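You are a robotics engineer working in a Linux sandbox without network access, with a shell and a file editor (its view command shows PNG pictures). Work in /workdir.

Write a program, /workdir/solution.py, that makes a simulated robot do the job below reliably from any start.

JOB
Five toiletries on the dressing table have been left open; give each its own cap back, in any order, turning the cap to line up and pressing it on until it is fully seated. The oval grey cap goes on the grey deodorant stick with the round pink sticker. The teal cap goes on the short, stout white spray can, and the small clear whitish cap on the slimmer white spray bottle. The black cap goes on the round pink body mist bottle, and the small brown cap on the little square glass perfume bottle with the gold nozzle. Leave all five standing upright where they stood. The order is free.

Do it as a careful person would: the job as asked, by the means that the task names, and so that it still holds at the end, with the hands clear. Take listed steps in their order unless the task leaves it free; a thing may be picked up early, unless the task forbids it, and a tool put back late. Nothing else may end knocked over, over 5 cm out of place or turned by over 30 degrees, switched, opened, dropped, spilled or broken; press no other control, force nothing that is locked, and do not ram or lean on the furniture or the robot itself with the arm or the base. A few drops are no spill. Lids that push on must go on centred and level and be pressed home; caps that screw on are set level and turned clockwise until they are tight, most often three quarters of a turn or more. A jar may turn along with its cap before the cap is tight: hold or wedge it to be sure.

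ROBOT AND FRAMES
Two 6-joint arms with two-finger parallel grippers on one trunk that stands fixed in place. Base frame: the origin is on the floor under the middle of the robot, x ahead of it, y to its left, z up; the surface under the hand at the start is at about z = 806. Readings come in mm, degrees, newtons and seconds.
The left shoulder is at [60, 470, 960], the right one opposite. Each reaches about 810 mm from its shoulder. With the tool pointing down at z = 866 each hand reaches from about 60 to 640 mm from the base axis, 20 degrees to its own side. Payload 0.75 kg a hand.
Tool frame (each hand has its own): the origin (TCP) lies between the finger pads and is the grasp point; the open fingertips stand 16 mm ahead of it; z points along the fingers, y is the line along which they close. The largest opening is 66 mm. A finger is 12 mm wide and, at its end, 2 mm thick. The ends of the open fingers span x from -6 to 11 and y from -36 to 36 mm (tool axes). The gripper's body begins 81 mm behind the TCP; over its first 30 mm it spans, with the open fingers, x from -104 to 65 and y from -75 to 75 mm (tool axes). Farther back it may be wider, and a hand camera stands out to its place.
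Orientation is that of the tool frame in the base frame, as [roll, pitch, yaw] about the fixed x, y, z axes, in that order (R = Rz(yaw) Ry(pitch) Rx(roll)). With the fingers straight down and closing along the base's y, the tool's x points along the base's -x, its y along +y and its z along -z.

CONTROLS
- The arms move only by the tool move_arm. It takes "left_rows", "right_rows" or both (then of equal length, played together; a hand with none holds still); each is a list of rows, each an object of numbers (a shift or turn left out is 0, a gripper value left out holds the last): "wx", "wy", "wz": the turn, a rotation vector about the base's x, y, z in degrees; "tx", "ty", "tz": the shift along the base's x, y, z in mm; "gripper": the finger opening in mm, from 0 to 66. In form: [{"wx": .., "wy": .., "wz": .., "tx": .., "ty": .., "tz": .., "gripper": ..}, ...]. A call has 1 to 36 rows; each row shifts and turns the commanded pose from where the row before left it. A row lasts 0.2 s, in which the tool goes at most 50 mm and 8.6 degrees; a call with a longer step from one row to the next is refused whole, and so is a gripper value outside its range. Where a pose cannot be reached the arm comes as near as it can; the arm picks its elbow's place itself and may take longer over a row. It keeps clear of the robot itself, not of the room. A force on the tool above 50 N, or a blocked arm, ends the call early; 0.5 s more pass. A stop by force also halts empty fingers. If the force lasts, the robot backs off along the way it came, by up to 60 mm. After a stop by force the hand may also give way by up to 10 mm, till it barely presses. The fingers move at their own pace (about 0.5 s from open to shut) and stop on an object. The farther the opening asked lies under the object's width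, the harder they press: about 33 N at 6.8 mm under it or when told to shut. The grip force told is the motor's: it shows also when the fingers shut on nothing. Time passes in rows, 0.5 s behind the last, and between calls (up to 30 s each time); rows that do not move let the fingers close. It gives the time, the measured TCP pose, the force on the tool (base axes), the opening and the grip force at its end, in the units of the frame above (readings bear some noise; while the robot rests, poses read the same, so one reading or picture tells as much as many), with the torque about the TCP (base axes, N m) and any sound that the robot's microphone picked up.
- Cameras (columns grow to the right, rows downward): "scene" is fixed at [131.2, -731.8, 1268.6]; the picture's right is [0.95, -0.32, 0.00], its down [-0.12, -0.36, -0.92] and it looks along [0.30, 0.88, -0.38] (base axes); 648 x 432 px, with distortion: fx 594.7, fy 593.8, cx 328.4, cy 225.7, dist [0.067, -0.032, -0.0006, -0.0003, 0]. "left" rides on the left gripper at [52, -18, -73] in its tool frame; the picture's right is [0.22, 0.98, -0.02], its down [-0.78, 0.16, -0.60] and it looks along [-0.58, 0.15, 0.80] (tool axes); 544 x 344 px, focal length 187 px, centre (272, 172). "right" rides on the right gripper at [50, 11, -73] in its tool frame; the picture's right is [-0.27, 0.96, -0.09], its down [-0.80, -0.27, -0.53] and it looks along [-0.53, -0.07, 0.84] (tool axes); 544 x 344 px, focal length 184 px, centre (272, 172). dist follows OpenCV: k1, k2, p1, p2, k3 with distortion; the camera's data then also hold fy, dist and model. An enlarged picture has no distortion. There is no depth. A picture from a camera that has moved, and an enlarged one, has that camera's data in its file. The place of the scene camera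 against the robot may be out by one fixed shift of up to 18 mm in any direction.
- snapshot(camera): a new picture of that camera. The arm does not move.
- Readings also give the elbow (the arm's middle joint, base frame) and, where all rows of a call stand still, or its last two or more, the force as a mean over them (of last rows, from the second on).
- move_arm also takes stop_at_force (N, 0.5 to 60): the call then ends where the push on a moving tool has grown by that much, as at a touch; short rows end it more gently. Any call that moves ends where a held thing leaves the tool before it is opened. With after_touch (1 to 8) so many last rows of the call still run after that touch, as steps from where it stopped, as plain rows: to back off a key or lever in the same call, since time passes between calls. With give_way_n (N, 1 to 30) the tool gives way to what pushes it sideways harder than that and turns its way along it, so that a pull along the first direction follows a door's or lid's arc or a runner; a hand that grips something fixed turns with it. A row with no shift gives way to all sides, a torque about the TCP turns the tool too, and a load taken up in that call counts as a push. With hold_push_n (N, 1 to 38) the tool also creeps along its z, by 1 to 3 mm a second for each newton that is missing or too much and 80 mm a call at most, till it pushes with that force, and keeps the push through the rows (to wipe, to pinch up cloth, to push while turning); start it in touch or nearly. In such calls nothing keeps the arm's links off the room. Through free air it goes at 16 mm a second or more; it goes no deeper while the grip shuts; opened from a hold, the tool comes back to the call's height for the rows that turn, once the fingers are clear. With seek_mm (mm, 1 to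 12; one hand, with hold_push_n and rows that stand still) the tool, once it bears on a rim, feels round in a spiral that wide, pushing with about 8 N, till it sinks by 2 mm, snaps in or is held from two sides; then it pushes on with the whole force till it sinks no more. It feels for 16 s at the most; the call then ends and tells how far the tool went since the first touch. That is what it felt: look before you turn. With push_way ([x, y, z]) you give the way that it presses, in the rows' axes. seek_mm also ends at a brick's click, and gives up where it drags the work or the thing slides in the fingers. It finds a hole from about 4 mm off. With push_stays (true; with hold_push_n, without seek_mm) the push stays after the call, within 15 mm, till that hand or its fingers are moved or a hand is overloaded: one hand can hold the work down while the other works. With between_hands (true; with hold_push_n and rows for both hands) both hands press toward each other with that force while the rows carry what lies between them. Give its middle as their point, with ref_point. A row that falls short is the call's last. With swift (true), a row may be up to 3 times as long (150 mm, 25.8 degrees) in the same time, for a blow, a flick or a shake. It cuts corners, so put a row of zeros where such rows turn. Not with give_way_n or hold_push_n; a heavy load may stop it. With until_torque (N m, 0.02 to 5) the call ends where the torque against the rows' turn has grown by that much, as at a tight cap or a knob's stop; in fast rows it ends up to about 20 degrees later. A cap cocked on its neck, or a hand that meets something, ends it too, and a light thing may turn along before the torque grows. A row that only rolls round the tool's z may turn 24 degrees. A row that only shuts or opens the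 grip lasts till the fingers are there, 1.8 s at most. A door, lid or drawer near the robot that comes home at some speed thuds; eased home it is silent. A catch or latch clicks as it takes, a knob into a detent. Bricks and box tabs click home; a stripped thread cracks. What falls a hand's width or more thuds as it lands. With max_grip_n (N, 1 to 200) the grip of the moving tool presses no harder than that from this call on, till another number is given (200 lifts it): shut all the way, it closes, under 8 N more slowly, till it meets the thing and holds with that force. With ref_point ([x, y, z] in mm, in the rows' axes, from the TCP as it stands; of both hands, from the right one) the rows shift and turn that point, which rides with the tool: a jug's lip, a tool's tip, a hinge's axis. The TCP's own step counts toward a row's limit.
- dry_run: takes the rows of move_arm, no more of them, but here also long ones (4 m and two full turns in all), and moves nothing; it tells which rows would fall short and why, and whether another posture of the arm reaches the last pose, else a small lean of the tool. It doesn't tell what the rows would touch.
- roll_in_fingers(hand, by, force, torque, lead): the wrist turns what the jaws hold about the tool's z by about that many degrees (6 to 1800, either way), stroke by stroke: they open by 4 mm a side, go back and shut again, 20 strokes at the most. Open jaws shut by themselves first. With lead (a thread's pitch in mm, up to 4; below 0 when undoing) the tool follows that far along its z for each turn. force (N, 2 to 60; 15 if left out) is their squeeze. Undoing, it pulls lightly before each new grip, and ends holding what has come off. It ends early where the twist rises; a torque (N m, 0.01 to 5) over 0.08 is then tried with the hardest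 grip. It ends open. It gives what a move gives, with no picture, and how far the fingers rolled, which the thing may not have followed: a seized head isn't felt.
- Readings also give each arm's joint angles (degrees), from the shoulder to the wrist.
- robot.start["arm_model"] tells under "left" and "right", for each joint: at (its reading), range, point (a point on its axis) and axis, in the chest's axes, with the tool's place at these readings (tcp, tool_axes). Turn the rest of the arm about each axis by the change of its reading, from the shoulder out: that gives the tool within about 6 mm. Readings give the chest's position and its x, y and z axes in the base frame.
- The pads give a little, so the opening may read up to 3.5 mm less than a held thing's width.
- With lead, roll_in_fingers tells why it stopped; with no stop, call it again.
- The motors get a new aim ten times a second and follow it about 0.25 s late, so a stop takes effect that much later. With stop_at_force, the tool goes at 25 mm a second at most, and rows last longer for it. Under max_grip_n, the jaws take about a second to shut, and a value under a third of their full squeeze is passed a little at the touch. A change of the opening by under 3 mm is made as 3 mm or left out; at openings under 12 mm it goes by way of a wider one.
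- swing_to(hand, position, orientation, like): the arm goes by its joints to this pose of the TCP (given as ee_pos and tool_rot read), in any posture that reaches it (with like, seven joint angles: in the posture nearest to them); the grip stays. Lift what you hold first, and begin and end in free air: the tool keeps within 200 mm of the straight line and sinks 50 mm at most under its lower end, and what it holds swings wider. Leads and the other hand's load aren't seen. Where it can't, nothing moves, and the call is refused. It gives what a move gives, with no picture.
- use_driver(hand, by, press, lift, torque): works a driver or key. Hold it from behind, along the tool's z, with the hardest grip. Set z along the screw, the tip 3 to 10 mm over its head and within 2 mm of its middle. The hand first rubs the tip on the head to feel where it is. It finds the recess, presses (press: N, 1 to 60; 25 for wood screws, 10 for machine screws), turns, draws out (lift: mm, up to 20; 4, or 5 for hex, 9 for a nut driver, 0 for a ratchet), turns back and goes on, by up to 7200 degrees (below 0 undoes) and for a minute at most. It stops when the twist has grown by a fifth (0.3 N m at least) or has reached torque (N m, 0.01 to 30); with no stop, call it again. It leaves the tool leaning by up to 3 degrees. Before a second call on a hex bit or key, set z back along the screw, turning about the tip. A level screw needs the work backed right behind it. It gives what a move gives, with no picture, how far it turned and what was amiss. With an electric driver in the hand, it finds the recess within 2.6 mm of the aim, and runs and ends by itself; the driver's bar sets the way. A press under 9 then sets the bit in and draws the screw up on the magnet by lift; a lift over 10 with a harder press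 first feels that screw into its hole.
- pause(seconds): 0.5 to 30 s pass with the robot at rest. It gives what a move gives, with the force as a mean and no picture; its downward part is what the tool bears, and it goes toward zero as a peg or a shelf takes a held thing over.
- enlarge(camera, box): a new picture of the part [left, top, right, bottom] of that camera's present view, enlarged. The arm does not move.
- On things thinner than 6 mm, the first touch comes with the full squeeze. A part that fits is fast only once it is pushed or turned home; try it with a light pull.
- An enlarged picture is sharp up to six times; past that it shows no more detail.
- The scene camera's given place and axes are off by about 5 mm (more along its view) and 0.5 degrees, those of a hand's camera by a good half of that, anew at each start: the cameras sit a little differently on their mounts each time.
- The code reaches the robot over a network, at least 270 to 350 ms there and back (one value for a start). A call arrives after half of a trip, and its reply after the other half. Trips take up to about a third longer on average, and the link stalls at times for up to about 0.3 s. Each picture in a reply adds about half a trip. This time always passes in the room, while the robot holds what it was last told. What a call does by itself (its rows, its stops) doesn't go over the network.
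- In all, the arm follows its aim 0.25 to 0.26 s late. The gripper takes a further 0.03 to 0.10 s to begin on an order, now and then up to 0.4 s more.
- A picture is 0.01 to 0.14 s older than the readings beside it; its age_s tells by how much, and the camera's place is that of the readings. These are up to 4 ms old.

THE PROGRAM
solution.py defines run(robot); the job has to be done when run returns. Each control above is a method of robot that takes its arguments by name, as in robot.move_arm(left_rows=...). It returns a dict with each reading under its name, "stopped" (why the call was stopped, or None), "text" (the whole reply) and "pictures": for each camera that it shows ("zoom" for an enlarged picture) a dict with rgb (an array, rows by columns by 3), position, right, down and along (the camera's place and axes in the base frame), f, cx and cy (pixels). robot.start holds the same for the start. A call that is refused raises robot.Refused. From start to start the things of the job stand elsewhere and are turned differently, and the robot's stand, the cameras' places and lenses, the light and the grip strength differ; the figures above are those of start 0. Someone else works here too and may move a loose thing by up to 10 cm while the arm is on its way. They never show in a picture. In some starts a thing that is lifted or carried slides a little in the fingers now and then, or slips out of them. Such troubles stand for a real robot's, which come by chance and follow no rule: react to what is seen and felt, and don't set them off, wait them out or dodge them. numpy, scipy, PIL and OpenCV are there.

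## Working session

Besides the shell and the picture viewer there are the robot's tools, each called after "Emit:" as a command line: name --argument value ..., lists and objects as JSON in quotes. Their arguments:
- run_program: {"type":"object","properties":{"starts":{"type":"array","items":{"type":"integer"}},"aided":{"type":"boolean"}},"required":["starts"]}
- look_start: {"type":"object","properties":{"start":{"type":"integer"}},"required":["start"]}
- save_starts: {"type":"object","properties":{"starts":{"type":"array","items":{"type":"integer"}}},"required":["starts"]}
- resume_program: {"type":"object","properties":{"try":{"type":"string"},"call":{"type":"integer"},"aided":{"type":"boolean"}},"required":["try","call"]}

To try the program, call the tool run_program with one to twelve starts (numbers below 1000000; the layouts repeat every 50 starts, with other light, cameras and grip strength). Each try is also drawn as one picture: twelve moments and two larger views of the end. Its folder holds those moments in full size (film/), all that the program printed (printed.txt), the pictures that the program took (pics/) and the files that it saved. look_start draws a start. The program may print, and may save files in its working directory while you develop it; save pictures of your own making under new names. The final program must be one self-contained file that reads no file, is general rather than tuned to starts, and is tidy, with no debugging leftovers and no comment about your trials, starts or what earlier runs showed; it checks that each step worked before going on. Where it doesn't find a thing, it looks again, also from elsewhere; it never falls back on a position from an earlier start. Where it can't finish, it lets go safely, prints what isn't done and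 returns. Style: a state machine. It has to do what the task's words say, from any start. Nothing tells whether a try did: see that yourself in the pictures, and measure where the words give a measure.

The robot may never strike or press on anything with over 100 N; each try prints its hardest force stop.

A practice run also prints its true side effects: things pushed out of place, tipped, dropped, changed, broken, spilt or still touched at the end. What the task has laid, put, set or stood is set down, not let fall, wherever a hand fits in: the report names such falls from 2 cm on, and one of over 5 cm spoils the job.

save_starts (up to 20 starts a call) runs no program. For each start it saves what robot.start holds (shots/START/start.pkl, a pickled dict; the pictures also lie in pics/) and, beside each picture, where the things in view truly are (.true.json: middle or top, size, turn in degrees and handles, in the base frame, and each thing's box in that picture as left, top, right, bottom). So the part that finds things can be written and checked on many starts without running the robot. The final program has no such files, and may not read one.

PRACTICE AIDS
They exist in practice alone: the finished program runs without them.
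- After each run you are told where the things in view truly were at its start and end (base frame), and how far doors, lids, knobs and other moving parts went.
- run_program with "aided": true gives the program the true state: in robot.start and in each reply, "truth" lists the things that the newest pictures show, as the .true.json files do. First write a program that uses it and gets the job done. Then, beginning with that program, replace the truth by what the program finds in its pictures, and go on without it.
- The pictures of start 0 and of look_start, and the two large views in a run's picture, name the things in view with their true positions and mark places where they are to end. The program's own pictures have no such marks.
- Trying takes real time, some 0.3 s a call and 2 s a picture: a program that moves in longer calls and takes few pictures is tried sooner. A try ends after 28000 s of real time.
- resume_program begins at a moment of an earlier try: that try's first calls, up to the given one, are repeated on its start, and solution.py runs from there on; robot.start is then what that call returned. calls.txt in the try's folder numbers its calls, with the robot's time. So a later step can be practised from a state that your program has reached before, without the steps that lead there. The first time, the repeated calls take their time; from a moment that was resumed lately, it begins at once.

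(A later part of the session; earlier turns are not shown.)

```bash
cd /workdir/dev; cat p1_arm.py p2_view.py
```

```text
from collections import Counter
from functools import cached_property
from itertools import product

import cv2
import numpy as np
from scipy.optimize import least_squares
from scipy.sparse import coo_matrix
from scipy.sparse.csgraph import connected_components
from scipy.spatial import ConvexHull
from scipy.spatial.transform import Rotation

UP = np.array([0.0, 0.0, 1.0])


class Trouble(Exception):
    """A step did not work out."""


# ---------------------------------------------------------------- kinematics

SHOULDER = {"left": np.array([60.0, 470.0, 960.0]), "right": np.array([60.0, -470.0, 960.0])}
UPPER_ARM = np.array([59.55, 0.0, 300.0])
FOREARM = 300.0
HAND = 199.7
JOINT_LOW = np.radians([-120, -60, 27, -120, 10, -165])
JOINT_HIGH = np.radians([120, 67, 160, 120, 121, 165])
FRICTION_LAG = np.radians([0.08, 0.95, 0.38, 0.10, 0.06, 0.10])
STIFFNESS = np.array([300.0, 220.0, 380.0, 200.0, 200.0, 100.0])  # N m a radian
NIMBLE = np.array([1.0, 0.0, 0.0, 1.0, 1.0, 0.0])  # joints with little friction, for fine corrections
OPEN = 66.0
GRIP_FORCE = 6  # newtons; the caps are thin and give in a hard grip
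TOUCH = 8.5  # newtons; friction alone gives a lower load


def turn(axis, angle):
    """Rotation matrix about the x, y or z axis (0, 1, 2); radians."""
    c, s = np.cos(angle), np.sin(angle)
    i, j = (axis + 1) % 3, (axis + 2) % 3
    rot = np.eye(3)
    rot[i, i], rot[i, j], rot[j, i], rot[j, j] = c, -s, s, c
    return rot


def from_rotvec(vec):
    return cv2.Rodrigues(np.asarray(vec, float))[0]


def to_rotvec(rot):
    return Rotation.from_matrix(rot).as_rotvec()


def unit(vec):
    return vec / (np.linalg.norm(vec, axis=-1, keepdims=True) + 1e-12)


def eased(rows):
    """Shares of a way, row by row, for a move that starts and ends softly."""
    return (1 - np.cos(np.linspace(0, np.pi, int(rows) + 3)[1:])) / 2


def attitude(heading, lean):
    """Tool axes for fingers that lean from straight down toward a heading; degrees."""
    return turn(2, np.radians(heading)) @ turn(1, np.radians(180 - lean))


def chain(side, q):
    """The tool's place and axes, and a point on and the direction of each joint's axis."""
    upper = turn(2, q[0]) @ turn(1, q[1])
    fore = upper @ turn(1, q[2])
    rolled = fore @ turn(2, q[3])
    rot = rolled @ turn(1, q[4]) @ turn(2, q[5])
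    elbow = SHOULDER[side] + upper @ UPPER_ARM
    wrist = elbow + FOREARM * fore[:, 2]
    points = np.array([SHOULDER[side], SHOULDER[side], elbow, wrist, wrist, wrist])
    axes = np.array([UP, upper[:, 1], upper[:, 1], fore[:, 2], rolled[:, 1], rot[:, 2]])
    return wrist + HAND * rot[:, 2], rot, points, axes


def forward(side, q):
    return chain(side, q)[:2]


def inverse(side, pos, rot):
    """Joint angles, elbow up, for a tool pose; a pose too far off gives a straight elbow."""
    wrist = pos - HAND * rot[:, 2] - SHOULDER[side]
    upper, kink = np.linalg.norm(UPPER_ARM), np.arctan2(UPPER_ARM[0], UPPER_ARM[2])
    waist = np.arctan2(wrist[1], wrist[0])
    bend = np.arccos(np.clip((wrist @ wrist - upper**2 - FOREARM**2) / (2 * upper * FOREARM), -1, 1))
    lift = np.arctan2(np.hypot(*wrist[:2]), wrist[2])
    lift -= np.arctan2(FOREARM * np.sin(bend), upper + FOREARM * np.cos(bend))
    hand = (turn(2, waist) @ turn(1, lift + bend)).T @ rot
    return np.array([waist, lift - kink, bend + kink, np.arctan2(hand[1, 2], hand[0, 2]),
                     np.arccos(np.clip(hand[2, 2], -1, 1)), np.arctan2(hand[2, 1], -hand[2, 0])])


def levers(side, q):
    """Joint torques (N m) with which the tool pushes straight down by one newton."""
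    pos, _, points, axes = chain(side, q)
    return -np.cross(axes, pos - points)[:, 2] / 1000


class Arm:
    """One arm: moves the true tool pose along straight lines, allowing for joint friction.

    errors holds what the calibration found: joint offsets (6), sag of four joints under the
    arm's weight (4), and the shift (3) and turn (3) of the camera on its bracket.
    """

    ERROR_SIZES = np.r_[np.radians([1.0, 0.4, 0.4, 2.5, 2.5, 2.5, 0.8, 1.0, 2.0, 2.0]),
                        [3.0] * 3, np.radians([0.35] * 3)]

    def __init__(self, robot, side):
        self.robot, self.side = robot, side
        self.errors = np.zeros(len(self.ERROR_SIZES))
        self.way = np.zeros(6)
        self.trim = np.zeros(6)
        self.sounds = ""
        self.note(robot.start)
        self.aim = self.read_pose
        pos, rot = self.read_pose
        picture = robot.start["pictures"][side]
        self.mount = rot.T @ (picture["position"] - pos), rot.T @ camera_axes(picture)
        self.finder = View(self, picture)

    def note(self, reply):
        side = self.side
        self.read_pose = (np.array(reply[side + "_ee_pos"]),
                          Rotation.from_euler("xyz", reply[side + "_tool_rot"], degrees=True).as_matrix())
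        self.q = inverse(side, *self.read_pose)
        self.force, self.moment = np.array(reply[side + "_force"]), np.array(reply[side + "_moment"])
        self.width = reply[side + "_grip_width"]

    def call(self, control, **arguments):
        reply = getattr(self.robot, control)(**arguments)
        self.sounds += str(reply.get("heard") or "")
        return reply

    @property
    def load(self):
        """The downward push that the shoulder's torque stands for, its friction included."""
        pos, _, points, axes = chain(self.side, self.q)
        torque = axes[1] @ (np.cross(pos - points[1], self.force) / 1000 + self.moment)
        return -torque / levers(self.side, self.q)[1]

    def offsets(self, q):
        return self.errors[:6] + np.r_[0, self.errors[6:10], 0] * levers(self.side, q)

    def pose(self, q=None):
        """The true tool pose at the present, or the given, joint readings."""
        q = self.q if q is None else q
        return forward(self.side, q + self.offsets(q))

    def camera_mount(self):
        return self.mount[0] + self.errors[10:13], from_rotvec(self.errors[13:16]) @ self.mount[1]

    def joints_for(self, pos, rot):
        q = inverse(self.side, pos, rot)
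        return q - self.offsets(q)

    def reaches(self, pos, rot):
        q = self.joints_for(pos, rot)
        return bool(np.all((q > JOINT_LOW) & (q < JOINT_HIGH)))

    def play(self, rows, **options):
        for first in range(0, len(rows), 36):
            reply = self.call("move_arm", **{self.side + "_rows": rows[first:first + 36]}, **options)
            self.note(reply)
            if reply["stopped"]:
                self.aim, self.way = self.read_pose, np.zeros(6)
                raise Trouble(f"the {self.side} arm was stopped: {reply['stopped']}")

    def send(self, aims, grip=None):
        """Play joint aims as rows of move_arm."""
        rows = []
        for q in aims:
            pos, rot = forward(self.side, q)
            step = np.r_[pos - self.aim[0], np.degrees(to_rotvec(rot @ self.aim[1].T))]
            parts = int(max(np.linalg.norm(step[:3]) / 48, np.linalg.norm(step[3:]) / 8.3)) + 1
            row = dict(zip(("tx", "ty", "tz", "wx", "wy", "wz"), (step / parts).tolist()))
            if grip is not None:
                row["gripper"] = float(grip)
            rows += [row] * parts
            self.aim = pos, rot
        self.play(rows)

    def follow(self, path, grip=None):
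        """Go through joint angles, each aim leading by the lag that friction gives its joint."""
        aims, last = [], self.q
        for q in path:
            moves = np.abs(q - last) > np.radians(0.1)
            self.way = np.where(moves, np.sign(q - last), self.way)
            last = np.where(moves, q, last)
            aims.append(q + self.way * FRICTION_LAG)
        self.send(aims + aims[-1:], grip)
        (pos, rot), (read_pos, read_rot) = forward(self.side, path[-1]), self.read_pose
        self.aim = self.aim[0] + read_pos - pos, read_rot @ rot.T @ self.aim[1]
        self.trim = np.zeros(6)

    def move(self, pos, rot, pace=20.0, grip=None):
        """Go along a straight line; pace is mm a row."""
        here, axes = self.pose()
        spin = to_rotvec(rot @ axes.T)
        shares = eased(max(np.linalg.norm(pos - here) / pace, np.linalg.norm(spin) / np.radians(5)))
        self.follow([self.joints_for(here + s * (pos - here), from_rotvec(s * spin) @ axes) for s in shares], grip)

    def travel(self, pos, rot, grip=None):
        """Go by the joints, which keeps the wrist from flipping, without sinking on the way."""
        here, goal, path = self.pose()[0], self.joints_for(pos, rot), []
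        for s in eased(max(np.linalg.norm(pos - here) / 25, np.abs(goal - self.q).max() / np.radians(5))):
            place, axes = self.pose(self.q + s * (goal - self.q))
            path.append(self.joints_for(np.r_[place[:2], here[2] + s * (pos[2] - here[2])], axes))
        self.follow(path, grip)

    def nudge(self, shift):
        """A small step with no turn in it, which the arm follows most steadily."""
        self.aim = self.aim[0] + shift, self.aim[1]
        self.play([dict(zip(("tx", "ty", "tz"), (shift / 3).tolist()))] * 3)

    def where(self, point):
        pos, rot = self.pose()
        return pos + rot @ point

    def lower(self, point, place, stray=np.inf, step=2.0):
        """Bring a point of the tool down to a place in small steps; False if it meets something or strays sideways."""
        miss = place - self.where(point)
        for _ in range(50):
            if miss[2] > -step * (1.2 if np.linalg.norm(miss[:2]) < 0.5 else 0.3):
                return True
            self.nudge(np.r_[np.clip(0.4 * miss[:2], -0.7, 0.7), np.clip(0.6 * miss[2], -step, -step / 2)])
            before, miss = miss, place - self.where(point)
            if np.linalg.norm(miss[:2]) > stray or self.load > TOUCH and miss[2] - before[2] < 0.4 * step:
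                return False
        raise Trouble(f"the {self.side} hand does not come down")

    def bear_down(self, place, rot, push):
        """Press down on a place with about push newtons, loading each joint so that the tool does not stray."""
        q = self.joints_for(np.r_[place[:2], self.pose()[0][2]], rot)
        self.way[1:3] = 1
        begin = inverse(self.side, *self.aim)
        end = q + self.way * FRICTION_LAG + self.trim + push * levers(self.side, q) / STIFFNESS
        self.send([begin + s * (end - begin) for s in (0.4, 0.8, 1.0)])
        tcp, _, points, axes = chain(self.side, self.q)
        miss = (place - self.pose()[0])[:2]
        self.trim += 0.4 * np.linalg.pinv(np.cross(axes, tcp - points)[:, :2].T * NIMBLE) @ miss

    def relax(self):
        """Take the push off whatever the tool bears on."""
        begin, self.way = inverse(self.side, *self.aim), np.zeros(6)
        self.send([begin + s * (self.q - begin) for s in eased(2)])

    def grip(self):
        self.play([{"gripper": 0.0}] * 2, max_grip_n=GRIP_FORCE)

    def release(self, width):
        """Open the fingers in rows that all but stand still, as the arm holds its place best in these."""
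        self.play([{"tz": 0.02, "gripper": float(width)}] * 4)

    def look(self):
        return View(self, self.call("snapshot", camera=self.side)["pictures"][self.side])

    def in_picture(self, points):
        """Where points lie in the camera's present view, as shares of its width and height."""
        self.finder.q = self.q
        self.finder.place()
        return self.finder.project(points) / self.finder.rgb.shape[1::-1]

    def zoom(self, *things):
        """An enlarged picture of things."""
        full = np.array(self.finder.rgb.shape[1::-1])
        pixels = full * np.clip(self.in_picture(np.vstack([thing.corners for thing in things])), 0, 1)
        size = full * np.clip(np.max((np.ptp(pixels, axis=0) + 24) / full), 1 / 6, 1)
        corner = np.clip((pixels.min(0) + pixels.max(0) - size) / 2, 0, full - size)
        box = np.r_[corner, corner + size].round().astype(int).tolist()
        return View(self, self.call("enlarge", camera=self.side, box=box)["pictures"]["zoom"])


# ------------------------------------------------------------------ pictures

FINGER = np.array([(x, y, z) for z, xs, ys in ((17, (-7, 7), (-1, 4)), (-52, (-27, 27), (-1, 20)),
                                              (-66, (-27, 27), (-1, 26))) for x in xs for y in ys], float)
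FINGER_FACES = ConvexHull(FINGER).equations


def crosses(faces, eye, points):
    """Which of the lines from the eye to the points pass through a convex solid."""
    at_eye, at_end = faces[:, :3] @ eye + faces[:, 3], points @ faces[:, :3].T + faces[:, 3]
    share = at_eye / (at_eye - at_end + 1e-9)
    enter = np.where(at_eye > 0, np.where(at_end > 0, 2, share), 0).max(1, initial=0)
    return enter < np.where((at_eye <= 0) & (at_end > 0), share, 1).min(1, initial=1)


def camera_axes(picture):
    return Rotation.from_matrix(np.c_[picture["right"], picture["down"], picture["along"]]).as_matrix()


class View:
    """A picture of a hand camera, with the camera's true pose as far as it is calibrated."""

    def __init__(self, arm, picture):
        self.arm, self.rgb, self.width = arm, picture["rgb"], arm.width
        self.focal = picture["f"]
        self.centre = np.array([picture["cx"], picture["cy"]]) - 0.5
        rot = camera_axes(picture) @ arm.mount[1].T
        self.q = inverse(arm.side, picture["position"] - rot @ arm.mount[0], rot)
        self.covers = []  # the faces of convex solids that hide what is behind them
        self.tints = None
        self.place()

    def place(self):
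        self.tool = pos, rot = self.arm.pose(self.q)
        shift, axes = self.arm.camera_mount()
        self.pos, self.rot = pos + rot @ shift, rot @ axes

    def project(self, points):
        local = (points - self.pos) @ self.rot
        return local[..., :2] / np.maximum(local[..., 2:], 1.0) * self.focal + self.centre

    def scale_at(self, point):
        return self.focal / np.linalg.norm(point - self.pos)

    def rays(self, pixels):
        return unit(np.c_[(pixels - self.centre) / self.focal, np.ones(len(pixels))]) @ self.rot.T

    @cached_property
    def clear(self):
        """A mask that is 1 where the fingers do not hide the room."""
        mask = np.ones(self.rgb.shape[:2], np.uint8)
        pos, rot = self.tool
        for sign in (1, -1):
            corners = (FINGER + [0, self.width / 2, 0]) * [1, sign, 1]
            hull = cv2.convexHull(self.project(corners @ rot.T + pos).round().astype(np.int32))
            cv2.fillConvexPoly(mask, hull, 0)
        return cv2.erode(mask, np.ones((9, 9), np.uint8))

    def sees(self, points):
        """Which points lie in the picture, hidden neither by a finger nor by another thing."""
        pixels = self.project(points)
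        seen = np.all((pixels > 3) & (pixels < np.array(self.rgb.shape[1::-1]) - 4), 1)
        pos, rot = self.tool
        for sign in (1, -1):
            eye, ends = ((p - pos) @ rot * [1, sign, 1] - [0, self.width / 2, 0] for p in (self.pos, points))
            seen &= ~crosses(FINGER_FACES, eye, ends + 5 * unit(eye - ends))
        for faces in self.covers:
            seen &= ~crosses(faces, self.pos, points)
        return seen

    def read(self, image, points):
        """The values of an image of this view at a table of points; 0 outside it."""
        return cv2.remap(image, self.project(points).astype(np.float32), None, cv2.INTER_NEAREST)

    @cached_property
    def smooth(self):
        return cv2.GaussianBlur(self.rgb.astype(np.float32), None, 0.8)

    @cached_property
    def grain(self):
        """The directions of the edges round each pixel, as the cosine and sine of twice their angle."""
        dx, dy = (cv2.Sobel(self.smooth, -1, k, 1 - k) / 8 for k in (1, 0))
        xx, yy, xy = (dx * dx).sum(2), (dy * dy).sum(2), (dx * dy).sum(2)
        field = np.dstack([xx - yy, 2 * xy]) * (self.clear / (xx + yy + 20))[..., None]
        return cv2.GaussianBlur(field, None, 1.5)

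    def edges_near(self, pixels, normals, reach):
        """For each pixel the best edge within reach along its normal, and how plain it is, from 0 to 1."""
        if not len(pixels):
            return pixels, np.zeros(0)
        across = np.arange(-np.ceil(reach) - 1, np.ceil(reach) + 1.1, 0.5)
        lines = pixels[:, None] + across[:, None] * normals[:, None]
        sideways = 1.5 * (normals[:, ::-1] * [1, -1])[:, None]
        strips = np.array([cv2.remap(self.smooth, (lines + k * sideways).astype(np.float32), None, cv2.INTER_LINEAR,
                                     borderMode=cv2.BORDER_REPLICATE) for k in (-1, 0, 1)])
        mean = strips.mean(0)
        rise = np.sum((mean[:, 2:] - mean[:, :-2]) ** 2, -1)
        askew = np.sum((strips[2] - strips[0])[:, 1:-1] ** 2, -1) / 9
        plain = (rise / (rise + 8 * askew + 6))[:, 1:-1]
        before, here, after = (np.sqrt(rise[:, k:rise.shape[1] - 2 + k]) for k in range(3))
        across = across[2:-2]
        plain *= (here >= before) & (here > after)
        best = np.arange(len(pixels)), np.argmax(plain * here**0.4 * np.exp(-0.7 * (across / reach) ** 2), 1)
        finer = 0.25 * (before - after)[best] / np.minimum((before + after - 2 * here)[best], -1e-6)
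        return pixels + (across[best[1]] + np.clip(finer, -0.25, 0.25))[:, None] * normals, plain[best]

    @cached_property
    def features(self):
        """SIFT features, taken in a stereographic copy, which keeps shapes at the wide edges."""
        def source(pixels):
            flat = (pixels - [320, 240]) / 300
            return flat / (1 - np.sum(flat**2, -1, keepdims=True) / 4) * self.focal + self.centre

        lookup = source(np.dstack(np.meshgrid(np.arange(640), np.arange(480)))).astype(np.float32)
        grey = (255 * (cv2.cvtColor(self.rgb, cv2.COLOR_RGB2GRAY) / 255) ** 0.6).astype(np.uint8)
        grey = cv2.remap(grey, lookup, None, cv2.INTER_CUBIC, borderMode=cv2.BORDER_REPLICATE)
        mask = cv2.remap(self.clear, lookup, None, cv2.INTER_NEAREST)
        sift = cv2.SIFT_create(1000, contrastThreshold=0.008, enable_precise_upscale=True)
        found, codes = sift.detectAndCompute(grey, cv2.erode(mask, np.ones((9, 9), np.uint8)))
        codes = np.zeros((0, 128), np.float32) if codes is None else codes
        return source(np.array([k.pt for k in found]).reshape(-1, 2)), np.sqrt(codes / codes.sum(1, keepdims=True))


# --------------------------------------------------------------- calibration

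def match_features(a, b, gate):
    """Pairs of features that look alike and whose rays meet within gate (radians)."""
    (pixels_a, codes_a), (pixels_b, codes_b) = a.features, b.features
    if min(len(pixels_a), len(pixels_b)) < 2:
        return np.zeros((0, 2), int)
    planes = unit(np.cross(b.pos - a.pos, a.rays(pixels_a)))
    alike = (codes_a @ codes_b.T) * (np.abs(planes @ b.rays(pixels_b).T) < gate)
    i, j = np.arange(len(pixels_a)), alike.argmax(1)
    best, mutual = alike[i, j], alike.argmax(0)[j] == i
    alike[i, j] = 0
    good = mutual & (best > 0.92) & (1 - best < 0.55 * (1 - alike.max(1)))
    return np.c_[i, j][good]


def triangulate(origins, rays, track):
    """For each track the point nearest to its rays, and how firmly they fix it."""
    across = np.eye(3) - rays[:, :, None] * rays[:, None, :]
    gather = coo_matrix((np.ones(len(track)), (track, np.arange(len(track))))).tocsr()
    normal = (gather @ across.reshape(-1, 9)).reshape(-1, 3, 3) + 1e-9 * np.eye(3)
    moment = gather @ (across @ origins[:, :, None])[:, :, 0]
    return np.linalg.solve(normal, moment[:, :, None])[:, :, 0], normal


def calibrate(arms, views):
    """Find the arms' errors that make the views agree; gives the points seen in the room."""
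    first = np.cumsum([0] + [len(v.features[0]) for v in views])
    owner = np.repeat(np.arange(len(views)), np.diff(first))
    pixel = 1 / views[0].focal

    def all_rays():
        return np.array([v.pos for v in views])[owner], np.vstack([v.rays(v.features[0]) for v in views])

    def all_matches(gate):
        return np.vstack([match_features(a, b, gate) + first[[i, j]]
                          for i, a in enumerate(views) for j, b in enumerate(views[:i])
                          if 25 < np.linalg.norm(a.pos - b.pos) < 330]).T

    def assume(x):
        for arm, errors in zip(arms, x.reshape(len(arms), -1)):
            arm.errors = errors * Arm.ERROR_SIZES
        for view in views:
            view.place()

    def adjust(misfit, scale):
        def residuals(x):
            assume(x)
            off = misfit() / scale
            return np.r_[np.sign(off) * np.sqrt(np.log1p(off**2)), x]

        begin = np.concatenate([arm.errors / Arm.ERROR_SIZES for arm in arms])
        assume(least_squares(residuals, begin, ftol=1e-4, max_nfev=20).x)

    def ray_gaps():
        origins, rays = all_rays()
        return np.sum(unit(np.cross(origins[right] - origins[left], rays[left])) * rays[right], 1)

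    def point_gaps():
        origins, rays = (part[used] for part in all_rays())
        return unit(triangulate(origins, rays, track)[0][track] - origins) - rays

    assume(np.zeros(len(arms) * len(Arm.ERROR_SIZES)))
    left, right = all_matches(0.15)
    if len(left) < 200:
        raise Trouble("the hand cameras show too little to calibrate the arms")
    for scale in (6, 1.5):
        adjust(ray_gaps, scale * pixel)
    left, right = all_matches(8 * pixel)
    close = np.abs(ray_gaps()) < 1.5 * pixel
    links = coo_matrix((np.ones(close.sum()), (left[close], right[close])), (len(owner),) * 2)
    label = connected_components(links, directed=False)[1]
    used = np.arange(len(owner))
    for limit in (3, 1.3):
        while True:
            used = used[np.bincount(label[used])[label[used]] >= 3]
            track = np.unique(label[used], return_inverse=True)[1]
            gaps = np.linalg.norm(point_gaps(), axis=1)
            worst = np.zeros(len(track))
            np.maximum.at(worst, track, gaps)
            if worst.max() <= limit * pixel:
                break
            used = used[gaps <= np.maximum(0.8 * worst[track], limit * pixel)]
        adjust(lambda: point_gaps().ravel(), 0.4 * pixel)
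    points, firmness = triangulate(*(part[used] for part in all_rays()), track)
    return points[np.linalg.eigvalsh(firmness)[:, 0] > 0.01]
```

```bash
cd /workdir/dev; cat p3_things.py p4_find.py p5_plan.py
```

```text
# -------------------------------------------------------------------- things

def loft(*rings, squareness=2.0):
    """Corners of a convex solid through rings (height, half length[, half width])."""
    angles = np.linspace(0, 2 * np.pi, 32, endpoint=False)
    circle = np.c_[np.cos(angles), np.sin(angles)]
    circle = np.sign(circle) * np.abs(circle) ** (2 / squareness)
    return np.vstack([np.c_[circle * ring[1:], np.full(len(angles), ring[0])] for ring in rings])


# Each shape is a list of convex parts, from the top down, at its usual size.
SHAPES = {
    "perfume bottle": [loft((78.8, 5.45), (86.3, 5.45), (87.3, 4.4)),
                       loft((65.6, 6.65), (72.85, 6.65), (73.7, 6.2)),
                       loft((1.0, 15.9, 10.2), (62.7, 15.9, 10.2), (64.6, 14.8, 9.8), squareness=10)],
    "body mist": [loft((102.1, 5.35), (109.9, 5.35), (110.7, 4.55)),
                  loft((87.9, 10.3), (96.3, 10.45), (97.0, 10.2)),
                  loft((0, 16.2), (3.6, 18.35), (81.5, 18.35), (88.0, 12.0))],
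    "spray bottle": [loft((98.35, 5.55), (105.45, 5.55), (106.4, 5.05)),
                     loft((83.5, 7.15), (92.55, 7.2), (93.2, 6.6)),
                     loft((0.3, 12.2), (3.25, 13.45), (75.05, 13.4), (83.4, 7.9))],
    "spray can": [loft((92.25, 5.7), (99.5, 5.75), (100.4, 5.2)),
                  loft((79.0, 8.9), (86.4, 8.95), (87.0, 8.4)),
                  loft((0.2, 16.15), (3.3, 17.4), (75.05, 17.3), (77.45, 15.05))],
    "deodorant stick": [loft((73.1, 18.3, 8.7), (87.8, 18.6, 8.5), (92.7, 16.4, 7.3), (98.6, 7.4, 3.7), squareness=2.5),
                        loft((73.1, 24.45, 14.2), squareness=2.5),
                        loft((1.7, 21.8, 12.85), (73.1, 24.4, 14.35), squareness=2.5)],
    "brown cap": [loft((0, 10.3), (28.8, 10.3), (29.9, 9.5))],
    "black cap": [loft((0, 16.8), (32.9, 16.8), (34.2, 15.4))],
    "clear cap": [loft((29.0, 9.5)), loft((0, 9.45)), loft((0, 9.45), (29.0, 9.45)),
                  loft((0, 11.0), (29.3, 11.0), (30.55, 10.2))],
    "teal cap": [loft((0, 17.25), (33.95, 17.2), (35.8, 15.85))],
    "oval cap": [loft((0, 24.45, 14.3), (20.85, 25.25, 14.6), (26.8, 22.3, 12.95), (35.4, 10.4, 5.75), squareness=2.5)],
}
PAIRS = {"brown cap": "perfume bottle", "black cap": "body mist", "clear cap": "spray bottle",
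         "teal cap": "spray can", "oval cap": "deodorant stick"}
PLAY = (0, 1), (0.1, 0.5)  # between postures so many radians apart, two views may disagree by so many mm
SEATS = {"perfume bottle": 66.2, "body mist": 88.3, "spray bottle": 83.6, "spray can": 79.0, "deodorant stick": 73.4}


class Thing:
    """A shape with a state: its foot (3), yaw, tilt (2), and the logs of its width and height scales."""

    def __init__(self, name, state, parts=None):
        self.name, self.state = name, np.array(state, float)
        self.parts = parts or SHAPES[name]
        self.views, self.shares = [], []  # its close pictures, and how much of its outline each showed

    @property
    def is_open(self):
        return self.name in SEATS and self.parts is SHAPES[self.name]

    @property
    def foot(self):
        return self.state[:3]

    @property
    def size(self):
        return np.ptp(np.vstack(self.parts), axis=0) * np.exp(self.state[[6, 6, 7]])

    @property
    def top(self):
        return self.world(np.array([0, 0, self.parts[0][:, 2].max()]))

    @property
    def rot(self):
        return from_rotvec([self.state[4], self.state[5], 0]) @ turn(2, self.state[3])

    @property
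    def corners(self):
        return self.world(np.vstack(self.parts))

    @property
    def cover(self):
        """The faces of a convex solid round the thing."""
        return ConvexHull(self.changed([0, 0, -0.5, 0, 0, 0, 0.05, 0.03]).corners).equations

    def world(self, points):
        return (points * np.exp(self.state[[6, 6, 7]])) @ self.rot.T + self.foot

    def changed(self, by=0.0):
        return Thing(self.name, self.state + by, self.parts)

    def put(self, foot, rot):
        tilt = unit(np.cross(UP, rot[:, 2])) * np.arccos(np.clip(rot[2, 2], -1, 1))
        level = from_rotvec(-tilt) @ rot
        self.state[:6] = *foot, np.arctan2(level[1, 0], level[0, 0]), *tilt[:2]

    def outline(self, view, spacing):
        """Points of the shape, about spacing mm apart, on its outline in a view, and their normals there."""
        spacing *= view.scale_at(self.top)
        points, normals, covers = [], [], []
        for part in self.parts:
            pixels = view.project(self.world(part))
            ring = cv2.convexHull(pixels.astype(np.float32), returnPoints=False)[:, 0]
            after = np.roll(ring, -1)
            sides = pixels[after] - pixels[ring]
            outward = unit(sides[:, ::-1] * [1, -1])
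            ends = np.r_[0, np.cumsum(np.linalg.norm(sides, axis=1))]
            count = int(np.clip(ends[-1] / spacing, 8, 300))
            along = np.interp((np.arange(count) + 0.5) / count * ends[-1], ends, np.arange(len(ends)))
            side, share = along.astype(int), (along % 1)[:, None]
            places = pixels[ring[side]] + share * sides[side]
            bare = np.ones(count, bool)
            for directions, bounds in covers:
                bare &= (places @ directions.T - bounds).max(1) > 0.5
            covers.append((outward, np.sum(outward * pixels[ring], 1)))
            points.append((part[ring[side]] * (1 - share) + part[after[side]] * share)[bare])
            normals.append(outward[side][bare])
        return np.vstack(points), np.vstack(normals)

    def edges(self, view, shift, reach, spacing):
        """Outline points in sight, their normals, the edges within reach mm of them, and how plain these are."""
        points, normals = self.outline(view, spacing)
        seen = view.sees(self.world(points))
        points, normals, scale = points[seen], normals[seen], view.scale_at(self.top)
        pixels = view.project(self.world(points)) + shift * scale
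        return points, normals, *view.edges_near(pixels, normals, 1.5 + reach * scale)

    def fit(self, views, leeway, reaches=(4, 2.5, 1.5, 0.8), spacing=2.0, likely=None):
        """Draw the outline onto the edges in the views; gives the share of it that then lies on an edge.

        leeway is how far each value may stray from the likely state. The last view counts as exact,
        while the others may be a little out, as the arm's joints have some play.
        """
        likely = self.state.copy() if likely is None else likely
        shifts = np.zeros((len(views), 2))
        play = np.array([np.interp(np.linalg.norm(view.q - views[-1].q), *PLAY) for view in views[:-1]])[:, None]
        for reach in reaches:
            found = [self.edges(view, shift, reach, spacing) for view, shift in zip(views, shifts)]
            if sum(len(f[0]) for f in found) < 12:
                return 0.0
            points, normals, edges, plain = (np.concatenate(column) for column in zip(*found))
            owner = np.repeat(np.arange(len(views)), [len(f[0]) for f in found])
            scale = np.array([view.scale_at(self.top) for view in views])[owner, None]
            normals = normals / (0.5 + 0.4 * reach * scale)

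            def gaps(thing):
                places = thing.world(points)
                pixels = np.vstack([view.project(places[owner == k]) for k, view in enumerate(views)])
                return np.sum((pixels + shifts[owner] * scale - edges) * normals, 1)

            off = gaps(self)
            slopes = np.column_stack([(gaps(self.changed(step / 1e3)) - off) * 1e3 for step in leeway]
                                     + [mm * normals * scale * (owner[:, None] == k) for k, mm in enumerate(play)])
            strayed = np.r_[np.linalg.solve(leeway, self.state - likely), (shifts[:-1] / play).ravel()]
            for _ in range(4):
                weights = 0.3 * plain / (1 + off**2) ** 1.5
                change = -np.linalg.solve(slopes.T * weights @ slopes + np.eye(len(strayed)),
                                          slopes.T @ (weights * off) + strayed)
                strayed, off = strayed + change, off + slopes @ change
            self.state, shifts[:-1] = likely + strayed[:8] @ leeway, play * strayed[8:].reshape(-1, 2)
        return float(np.mean(plain * np.exp(-off**2 / 2)))

    def adopt_best(self, trials, shares, margin=0.0):
        """Take on the state of the best of some fits; the first is kept unless another beats it by the margin."""
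        best = np.argmax(shares) if max(shares) > shares[0] + margin else 0
        self.state = trials[best].state
        return shares[best]

    def catch(self, view, leeway, margin=0.0):
        """Fit to one view from several beginnings, since a bright edge inside can hold the outline fast."""
        steps = [(0, 0), (-2, 0), (2, 0), (0, -2), (0, 2), (0, -4), (0, 4)]
        trials = [self.changed(np.r_[view.rot[:, :2] @ step, np.zeros(5)]) for step in steps]
        shares = [trial.fit([view], leeway, (2, 1.5, 1, 0.6), 1.5, self.state) for trial in trials]
        return self.adopt_best(trials, shares, margin)

    def size_up(self, views, leeway):
        """Fit to views from several heights, since the sides of a bottle fit at any of them."""
        trials = [self.changed(np.r_[np.zeros(7), step] / 100) for step in (0, -3, 3, -6, 6, -9, 9, -12, 12)]
        return self.adopt_best(trials, [trial.fit(views, leeway) for trial in trials], 0.03)


def leeway(place=0.0, height=0.0, yaw=0.0, tilt=0.0, size=0.0):
    """How far a fit may move a thing: mm, mm, degrees, degrees and a share of its size."""
    return np.diag(np.r_[place, place, height, np.radians([yaw, tilt, tilt]), size, size] + 1e-6)


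def capped(cap):
    """The shape of a cap's bottle with the cap on it."""
    return [SHAPES[cap][-1] + SEATS[PAIRS[cap]] * UP, SHAPES[PAIRS[cap]][-1]]


# ----------------------------------------------------------------- searching

TABLE_AREA = (225, 670), (-400, 550)  # in x and in y
YAWS = {"perfume bottle": 6, "deodorant stick": 6, "oval cap": 10}  # turns to try for shapes that are not round
SHEER = "perfume bottle", "clear cap"  # their outlines are faint
# Brightness, redness and yellowness against the table top: of each body and of each open bottle's nozzle.
TINTS = {"perfume bottle": [(-0.27, 0.17, 0.06), (-0.47, 0.11, 0.21)], "brown cap": [(-0.7, 0.35, 0.24)],
         "body mist": [(-0.4, 0.5, -0.21), (-1.45, 0.04, -0.04)], "black cap": [(-1.35, 0.04, -0.04)],
         "spray bottle": [(0.14, 0.01, -0.01), (0.2, 0.03, -0.02)], "clear cap": [(0.3, 0.02, -0.04)],
         "spray can": [(0.26, 0.02, -0.04), (0.15, 0.03, -0.02)], "teal cap": [(-0.25, -0.88, 0.01)],
         "deodorant stick": [(0.1, 0.05, -0.02), (0.25, 0.03, -0.02)], "oval cap": [(0.18, 0.045, -0.015)]}


def table_height(views):
    """The height of the level plane on which the fine patterns of the views agree best."""
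    patterns = []
    for view in views:
        grey = np.log(cv2.cvtColor(view.rgb, cv2.COLOR_RGB2GRAY).astype(np.float32) + 10)
        fine = cv2.GaussianBlur(grey, None, 1.0) - cv2.GaussianBlur(grey, None, 2.5)
        patterns.append(np.clip(fine / 0.01, -1, 1) * view.clear)
    plane = np.dstack(np.meshgrid(np.arange(240, 500, 2), np.arange(-330, 430, 2), 0.0))
    heights, agreement = views[0].tool[0][2] - np.arange(150, 470, 2.0), []
    for height in heights:
        laid = np.array([view.read(pattern, plane + height * UP) for view, pattern in zip(views, patterns)])
        own = np.sum(laid**2)
        agreement.append((np.sum(laid.sum(0) ** 2) - own) / (np.sum(np.abs(laid).sum(0) ** 2) - own))
    return heights[np.argmax(agreement)]


def best_views(thing, views, count):
    """The views that show most of a thing, and show it largest."""
    corners = thing.corners[None, ::12]
    shares = [(view.read(view.clear, corners).mean(), view) for view in views]
    shares.sort(key=lambda pair: np.linalg.norm(pair[1].pos - thing.foot) / (pair[0] + 1e-3))
    return [view for share, view in shares if share > 0.6][:count]


def tinted(view, table):
    """A picture as brightness, redness and yellowness against the table top, in logs of ratios."""
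    top = np.dstack(np.meshgrid(np.arange(290, 510, 12), np.arange(-260, 340, 12), table))
    colours = view.read(view.smooth, top)[view.read(view.clear, top) > 0]
    ground = np.median(colours if len(colours) > 20 else view.smooth[view.clear > 0], 0)
    return np.log((view.smooth + 8) / (ground + 8)) @ np.float32([[1 / 3, 1, 0], [1 / 3, -1, 1], [1 / 3, 0, -1]])


def off_colour(thing, views, shifts=np.zeros((1, 1, 3))):
    """How unlike its own colours a thing looks, shifted so: about 1 is usual, and over 10 it is something else."""
    patches = [thing.parts[-1]] + [np.vstack(thing.parts[:2])] * thing.is_open
    off = []
    for patch, usual in zip(patches, TINTS[thing.name]):
        inside = thing.world(0.5 * patch.mean(0) + 0.5 * patch[::7]) + shifts
        seen = np.median(np.hstack([view.read(view.tints, inside) for view in views]), 1)
        spread = np.array([0.25, 0.04, 0.04]) + np.array([0, 0.12, 0.1]) * abs(usual[1])
        off.append(np.sum(((seen - usual) / spread) ** 2, 1))
    return np.mean(off, 0)


def likely_places(model, views, count=12):
    """Where on the table, and how turned, a thing best suits the colours and the grain of the views."""
    shifts = np.dstack(np.meshgrid(*[np.arange(-26, 27, 4.0)] * 2, 0)).reshape(-1, 1, 3)
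    turns = YAWS.get(model.name, 1)
    found = []
    for x in np.arange(*TABLE_AREA[0], 56) + 28:
        for y in np.arange(*TABLE_AREA[1], 56) + 28:
            thing = Thing(model.name, np.r_[x, y, model.state[2:]], model.parts)
            chosen = best_views(thing, views, 7)
            if len(chosen) < 2:
                continue
            unlike = 0.015 * np.minimum(off_colour(thing, chosen, shifts), 40)
            for thing.state[3] in np.arange(turns) * np.pi / turns:
                score = -unlike
                for view in chosen:
                    points, normals = thing.outline(view, 6.0)
                    doubled = np.c_[normals[:, 0] ** 2 - normals[:, 1] ** 2, 2 * normals.prod(1)]
                    grain = view.read(view.grain, thing.world(points) + shifts)
                    score += np.sum(grain * doubled, 2).mean(1) / (len(chosen) + 0.5)
                found.append(np.c_[score, thing.state + np.pad(shifts[:, 0], ((0, 0), (0, 5)))])
    found, things = np.vstack(found + [np.zeros((0, 9))]), []
    while len(found) and len(things) < count:
        things.append(Thing(model.name, found[found[:, 0].argmax(), 1:], model.parts))
        found = found[np.linalg.norm(found[:, 1:3] - things[-1].foot[:2], axis=1) > 22]
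    return things


def find_things(models, views, verdicts):
    """Find things by shape and colour; each place goes to the thing that fits it best.

    verdicts are earlier finds, each with 1 where a close look bore it out and -1 where it did not.
    """
    rated, things = [], {}
    for model in models:
        free = leeway(5, 3, 20 * (model.name in YAWS), 0, 0.05 if model.name in PAIRS else 0.025)
        for guess in likely_places(model, views):
            near = best_views(guess, views, 8)
            if not near or off_colour(guess, near)[0] > 30:
                continue
            trials = {reaches: guess.changed() for reaches in ((5, 4, 2.5, 2, 1.5, 0.8), (2, 2, 2, 1.5, 1.5, 0.8))}
            share, reaches = max((trial.fit(near, free, reaches), reaches) for reaches, trial in trials.items())
            thing = trials[reaches]
            stretch = np.sum(np.linalg.solve(free, thing.state - model.state)[6:] ** 2)
            score = share - 0.02 * off_colour(thing, near)[0] - 0.005 * stretch
            credit = sum(verdict for earlier, verdict in verdicts
                         if earlier.name == thing.name and np.linalg.norm(earlier.foot - thing.foot) < 12)
            if score > (0.2 if thing.name in SHEER else 0.3):
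                rated.append((score + 0.1 * credit, thing))
    for _, thing in sorted(rated, key=lambda pair: -pair[0]):
        if all(np.linalg.norm(thing.foot - other.foot) > 20 for other in things.values()):
            things.setdefault(thing.name, thing)
    return things


# ------------------------------------------------------------------ planning

PINCH = np.array([2.5, 0.0, 6.0])  # the point of the pads that is laid on a cap's axis
PINCH_HEIGHT = 19  # over the cap's rim
OVAL = "oval cap", "deodorant stick"
TIP = np.array([7.5, 0.0, 15.5])  # the point of the shut fingertips that presses


def hand_balls(width):
    """The hand as balls (x, y, z, radius) in the tool frame."""
    half = width / 2
    side = [(0, half + 2, 11, 7), (0, half + 4, -6, 11), (8, half + 8, -25, 12), (-8, half + 8, -25, 12),
            (16, half + 15, -45, 15), (-16, half + 15, -45, 15), (0, half + 15, -66, 20),
            (10, 65, -88, 16), (-10, 65, -88, 16), (12, 40, -90, 17), (-12, 40, -90, 17),
            (55, 13, -85, 16), (-100, 12, -112, 18), (-75, 12, -123, 18)]
    middle = [(28, 0, -90, 14), (-48, 0, -124, 18), (0, 0, -115, 32), (0, 0, -160, 44), (0, 0, -205, 46)]
    return np.vstack([side, np.multiply(side, [1, -1, 1, 1]), middle])


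def clearance(pos, rot, width, columns):
    """The least gap between the hand and upright columns (x, y, top, radius)."""
    balls = hand_balls(width)
    apart = (balls[:, :3] @ rot.T + pos)[:, None] - columns[:, :3]
    sideways = np.linalg.norm(apart[..., :2], axis=-1) - columns[:, 3]
    return (np.hypot(np.maximum(sideways, 0), np.maximum(apart[..., 2], 0)) - balls[:, 3:]).min()


def bearing(arm, point):
    return np.degrees(np.arctan2(*(point[:2] - SHOULDER[arm.side][:2])[::-1]))


def lined_up(heading, thing):
    """The nearest heading that runs along or across an oval thing; for others any heading will do."""
    return heading + (np.degrees(thing.state[3]) - heading + 45) % 90 - 45 if thing.name in OVAL else heading


def best_heading(arm, place, line, top, lean, width, columns, straight=1.0):
    """Cost and heading of the best way to hold a cap at a place, coming from the height top.

    With a line (degrees), the heading has to run along it.
    """
    outward = bearing(arm, place)
    best = np.inf, outward
    for sway in range(-150, 151, 15) if line is None else (line - outward) % 180 - np.array([0, 180]):
        rot = attitude(outward + sway, lean)
        low = place + PINCH_HEIGHT * UP - rot @ PINCH
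        high = np.r_[low[:2], top]
        if arm.reaches(low, rot) and arm.reaches(high, rot):
            q = np.degrees(arm.joints_for(low, rot))
            gap = clearance(low, rot, width, columns)
            cost = (max(0, 30 - gap) / 10) ** 3 + (max(0, 35 - q[4]) / 10) ** 2 + (max(0, 60 - q[2]) / 15) ** 2
            cost += straight * (sway / 60) ** 2 * (0.3 + lean / 20)
            best = min(best, (cost, outward + sway))
    return best


def obstacles(points, table, things):
    """Those of the points seen in the room that belong to other things standing over the table."""
    points = points[(points[:, 2] > table + 15) & (points[:, 2] < table + 400) & (np.abs(points[:, :2]).max(1) < 760)]
    for thing in things:
        points = points[np.linalg.norm(points[:, :2] - thing.foot[:2], axis=1) > thing.size[0] / 2 + 15]
    return points[np.sum(np.linalg.norm(points[:, None] - points, axis=2) < 30, 1) > 2]
```

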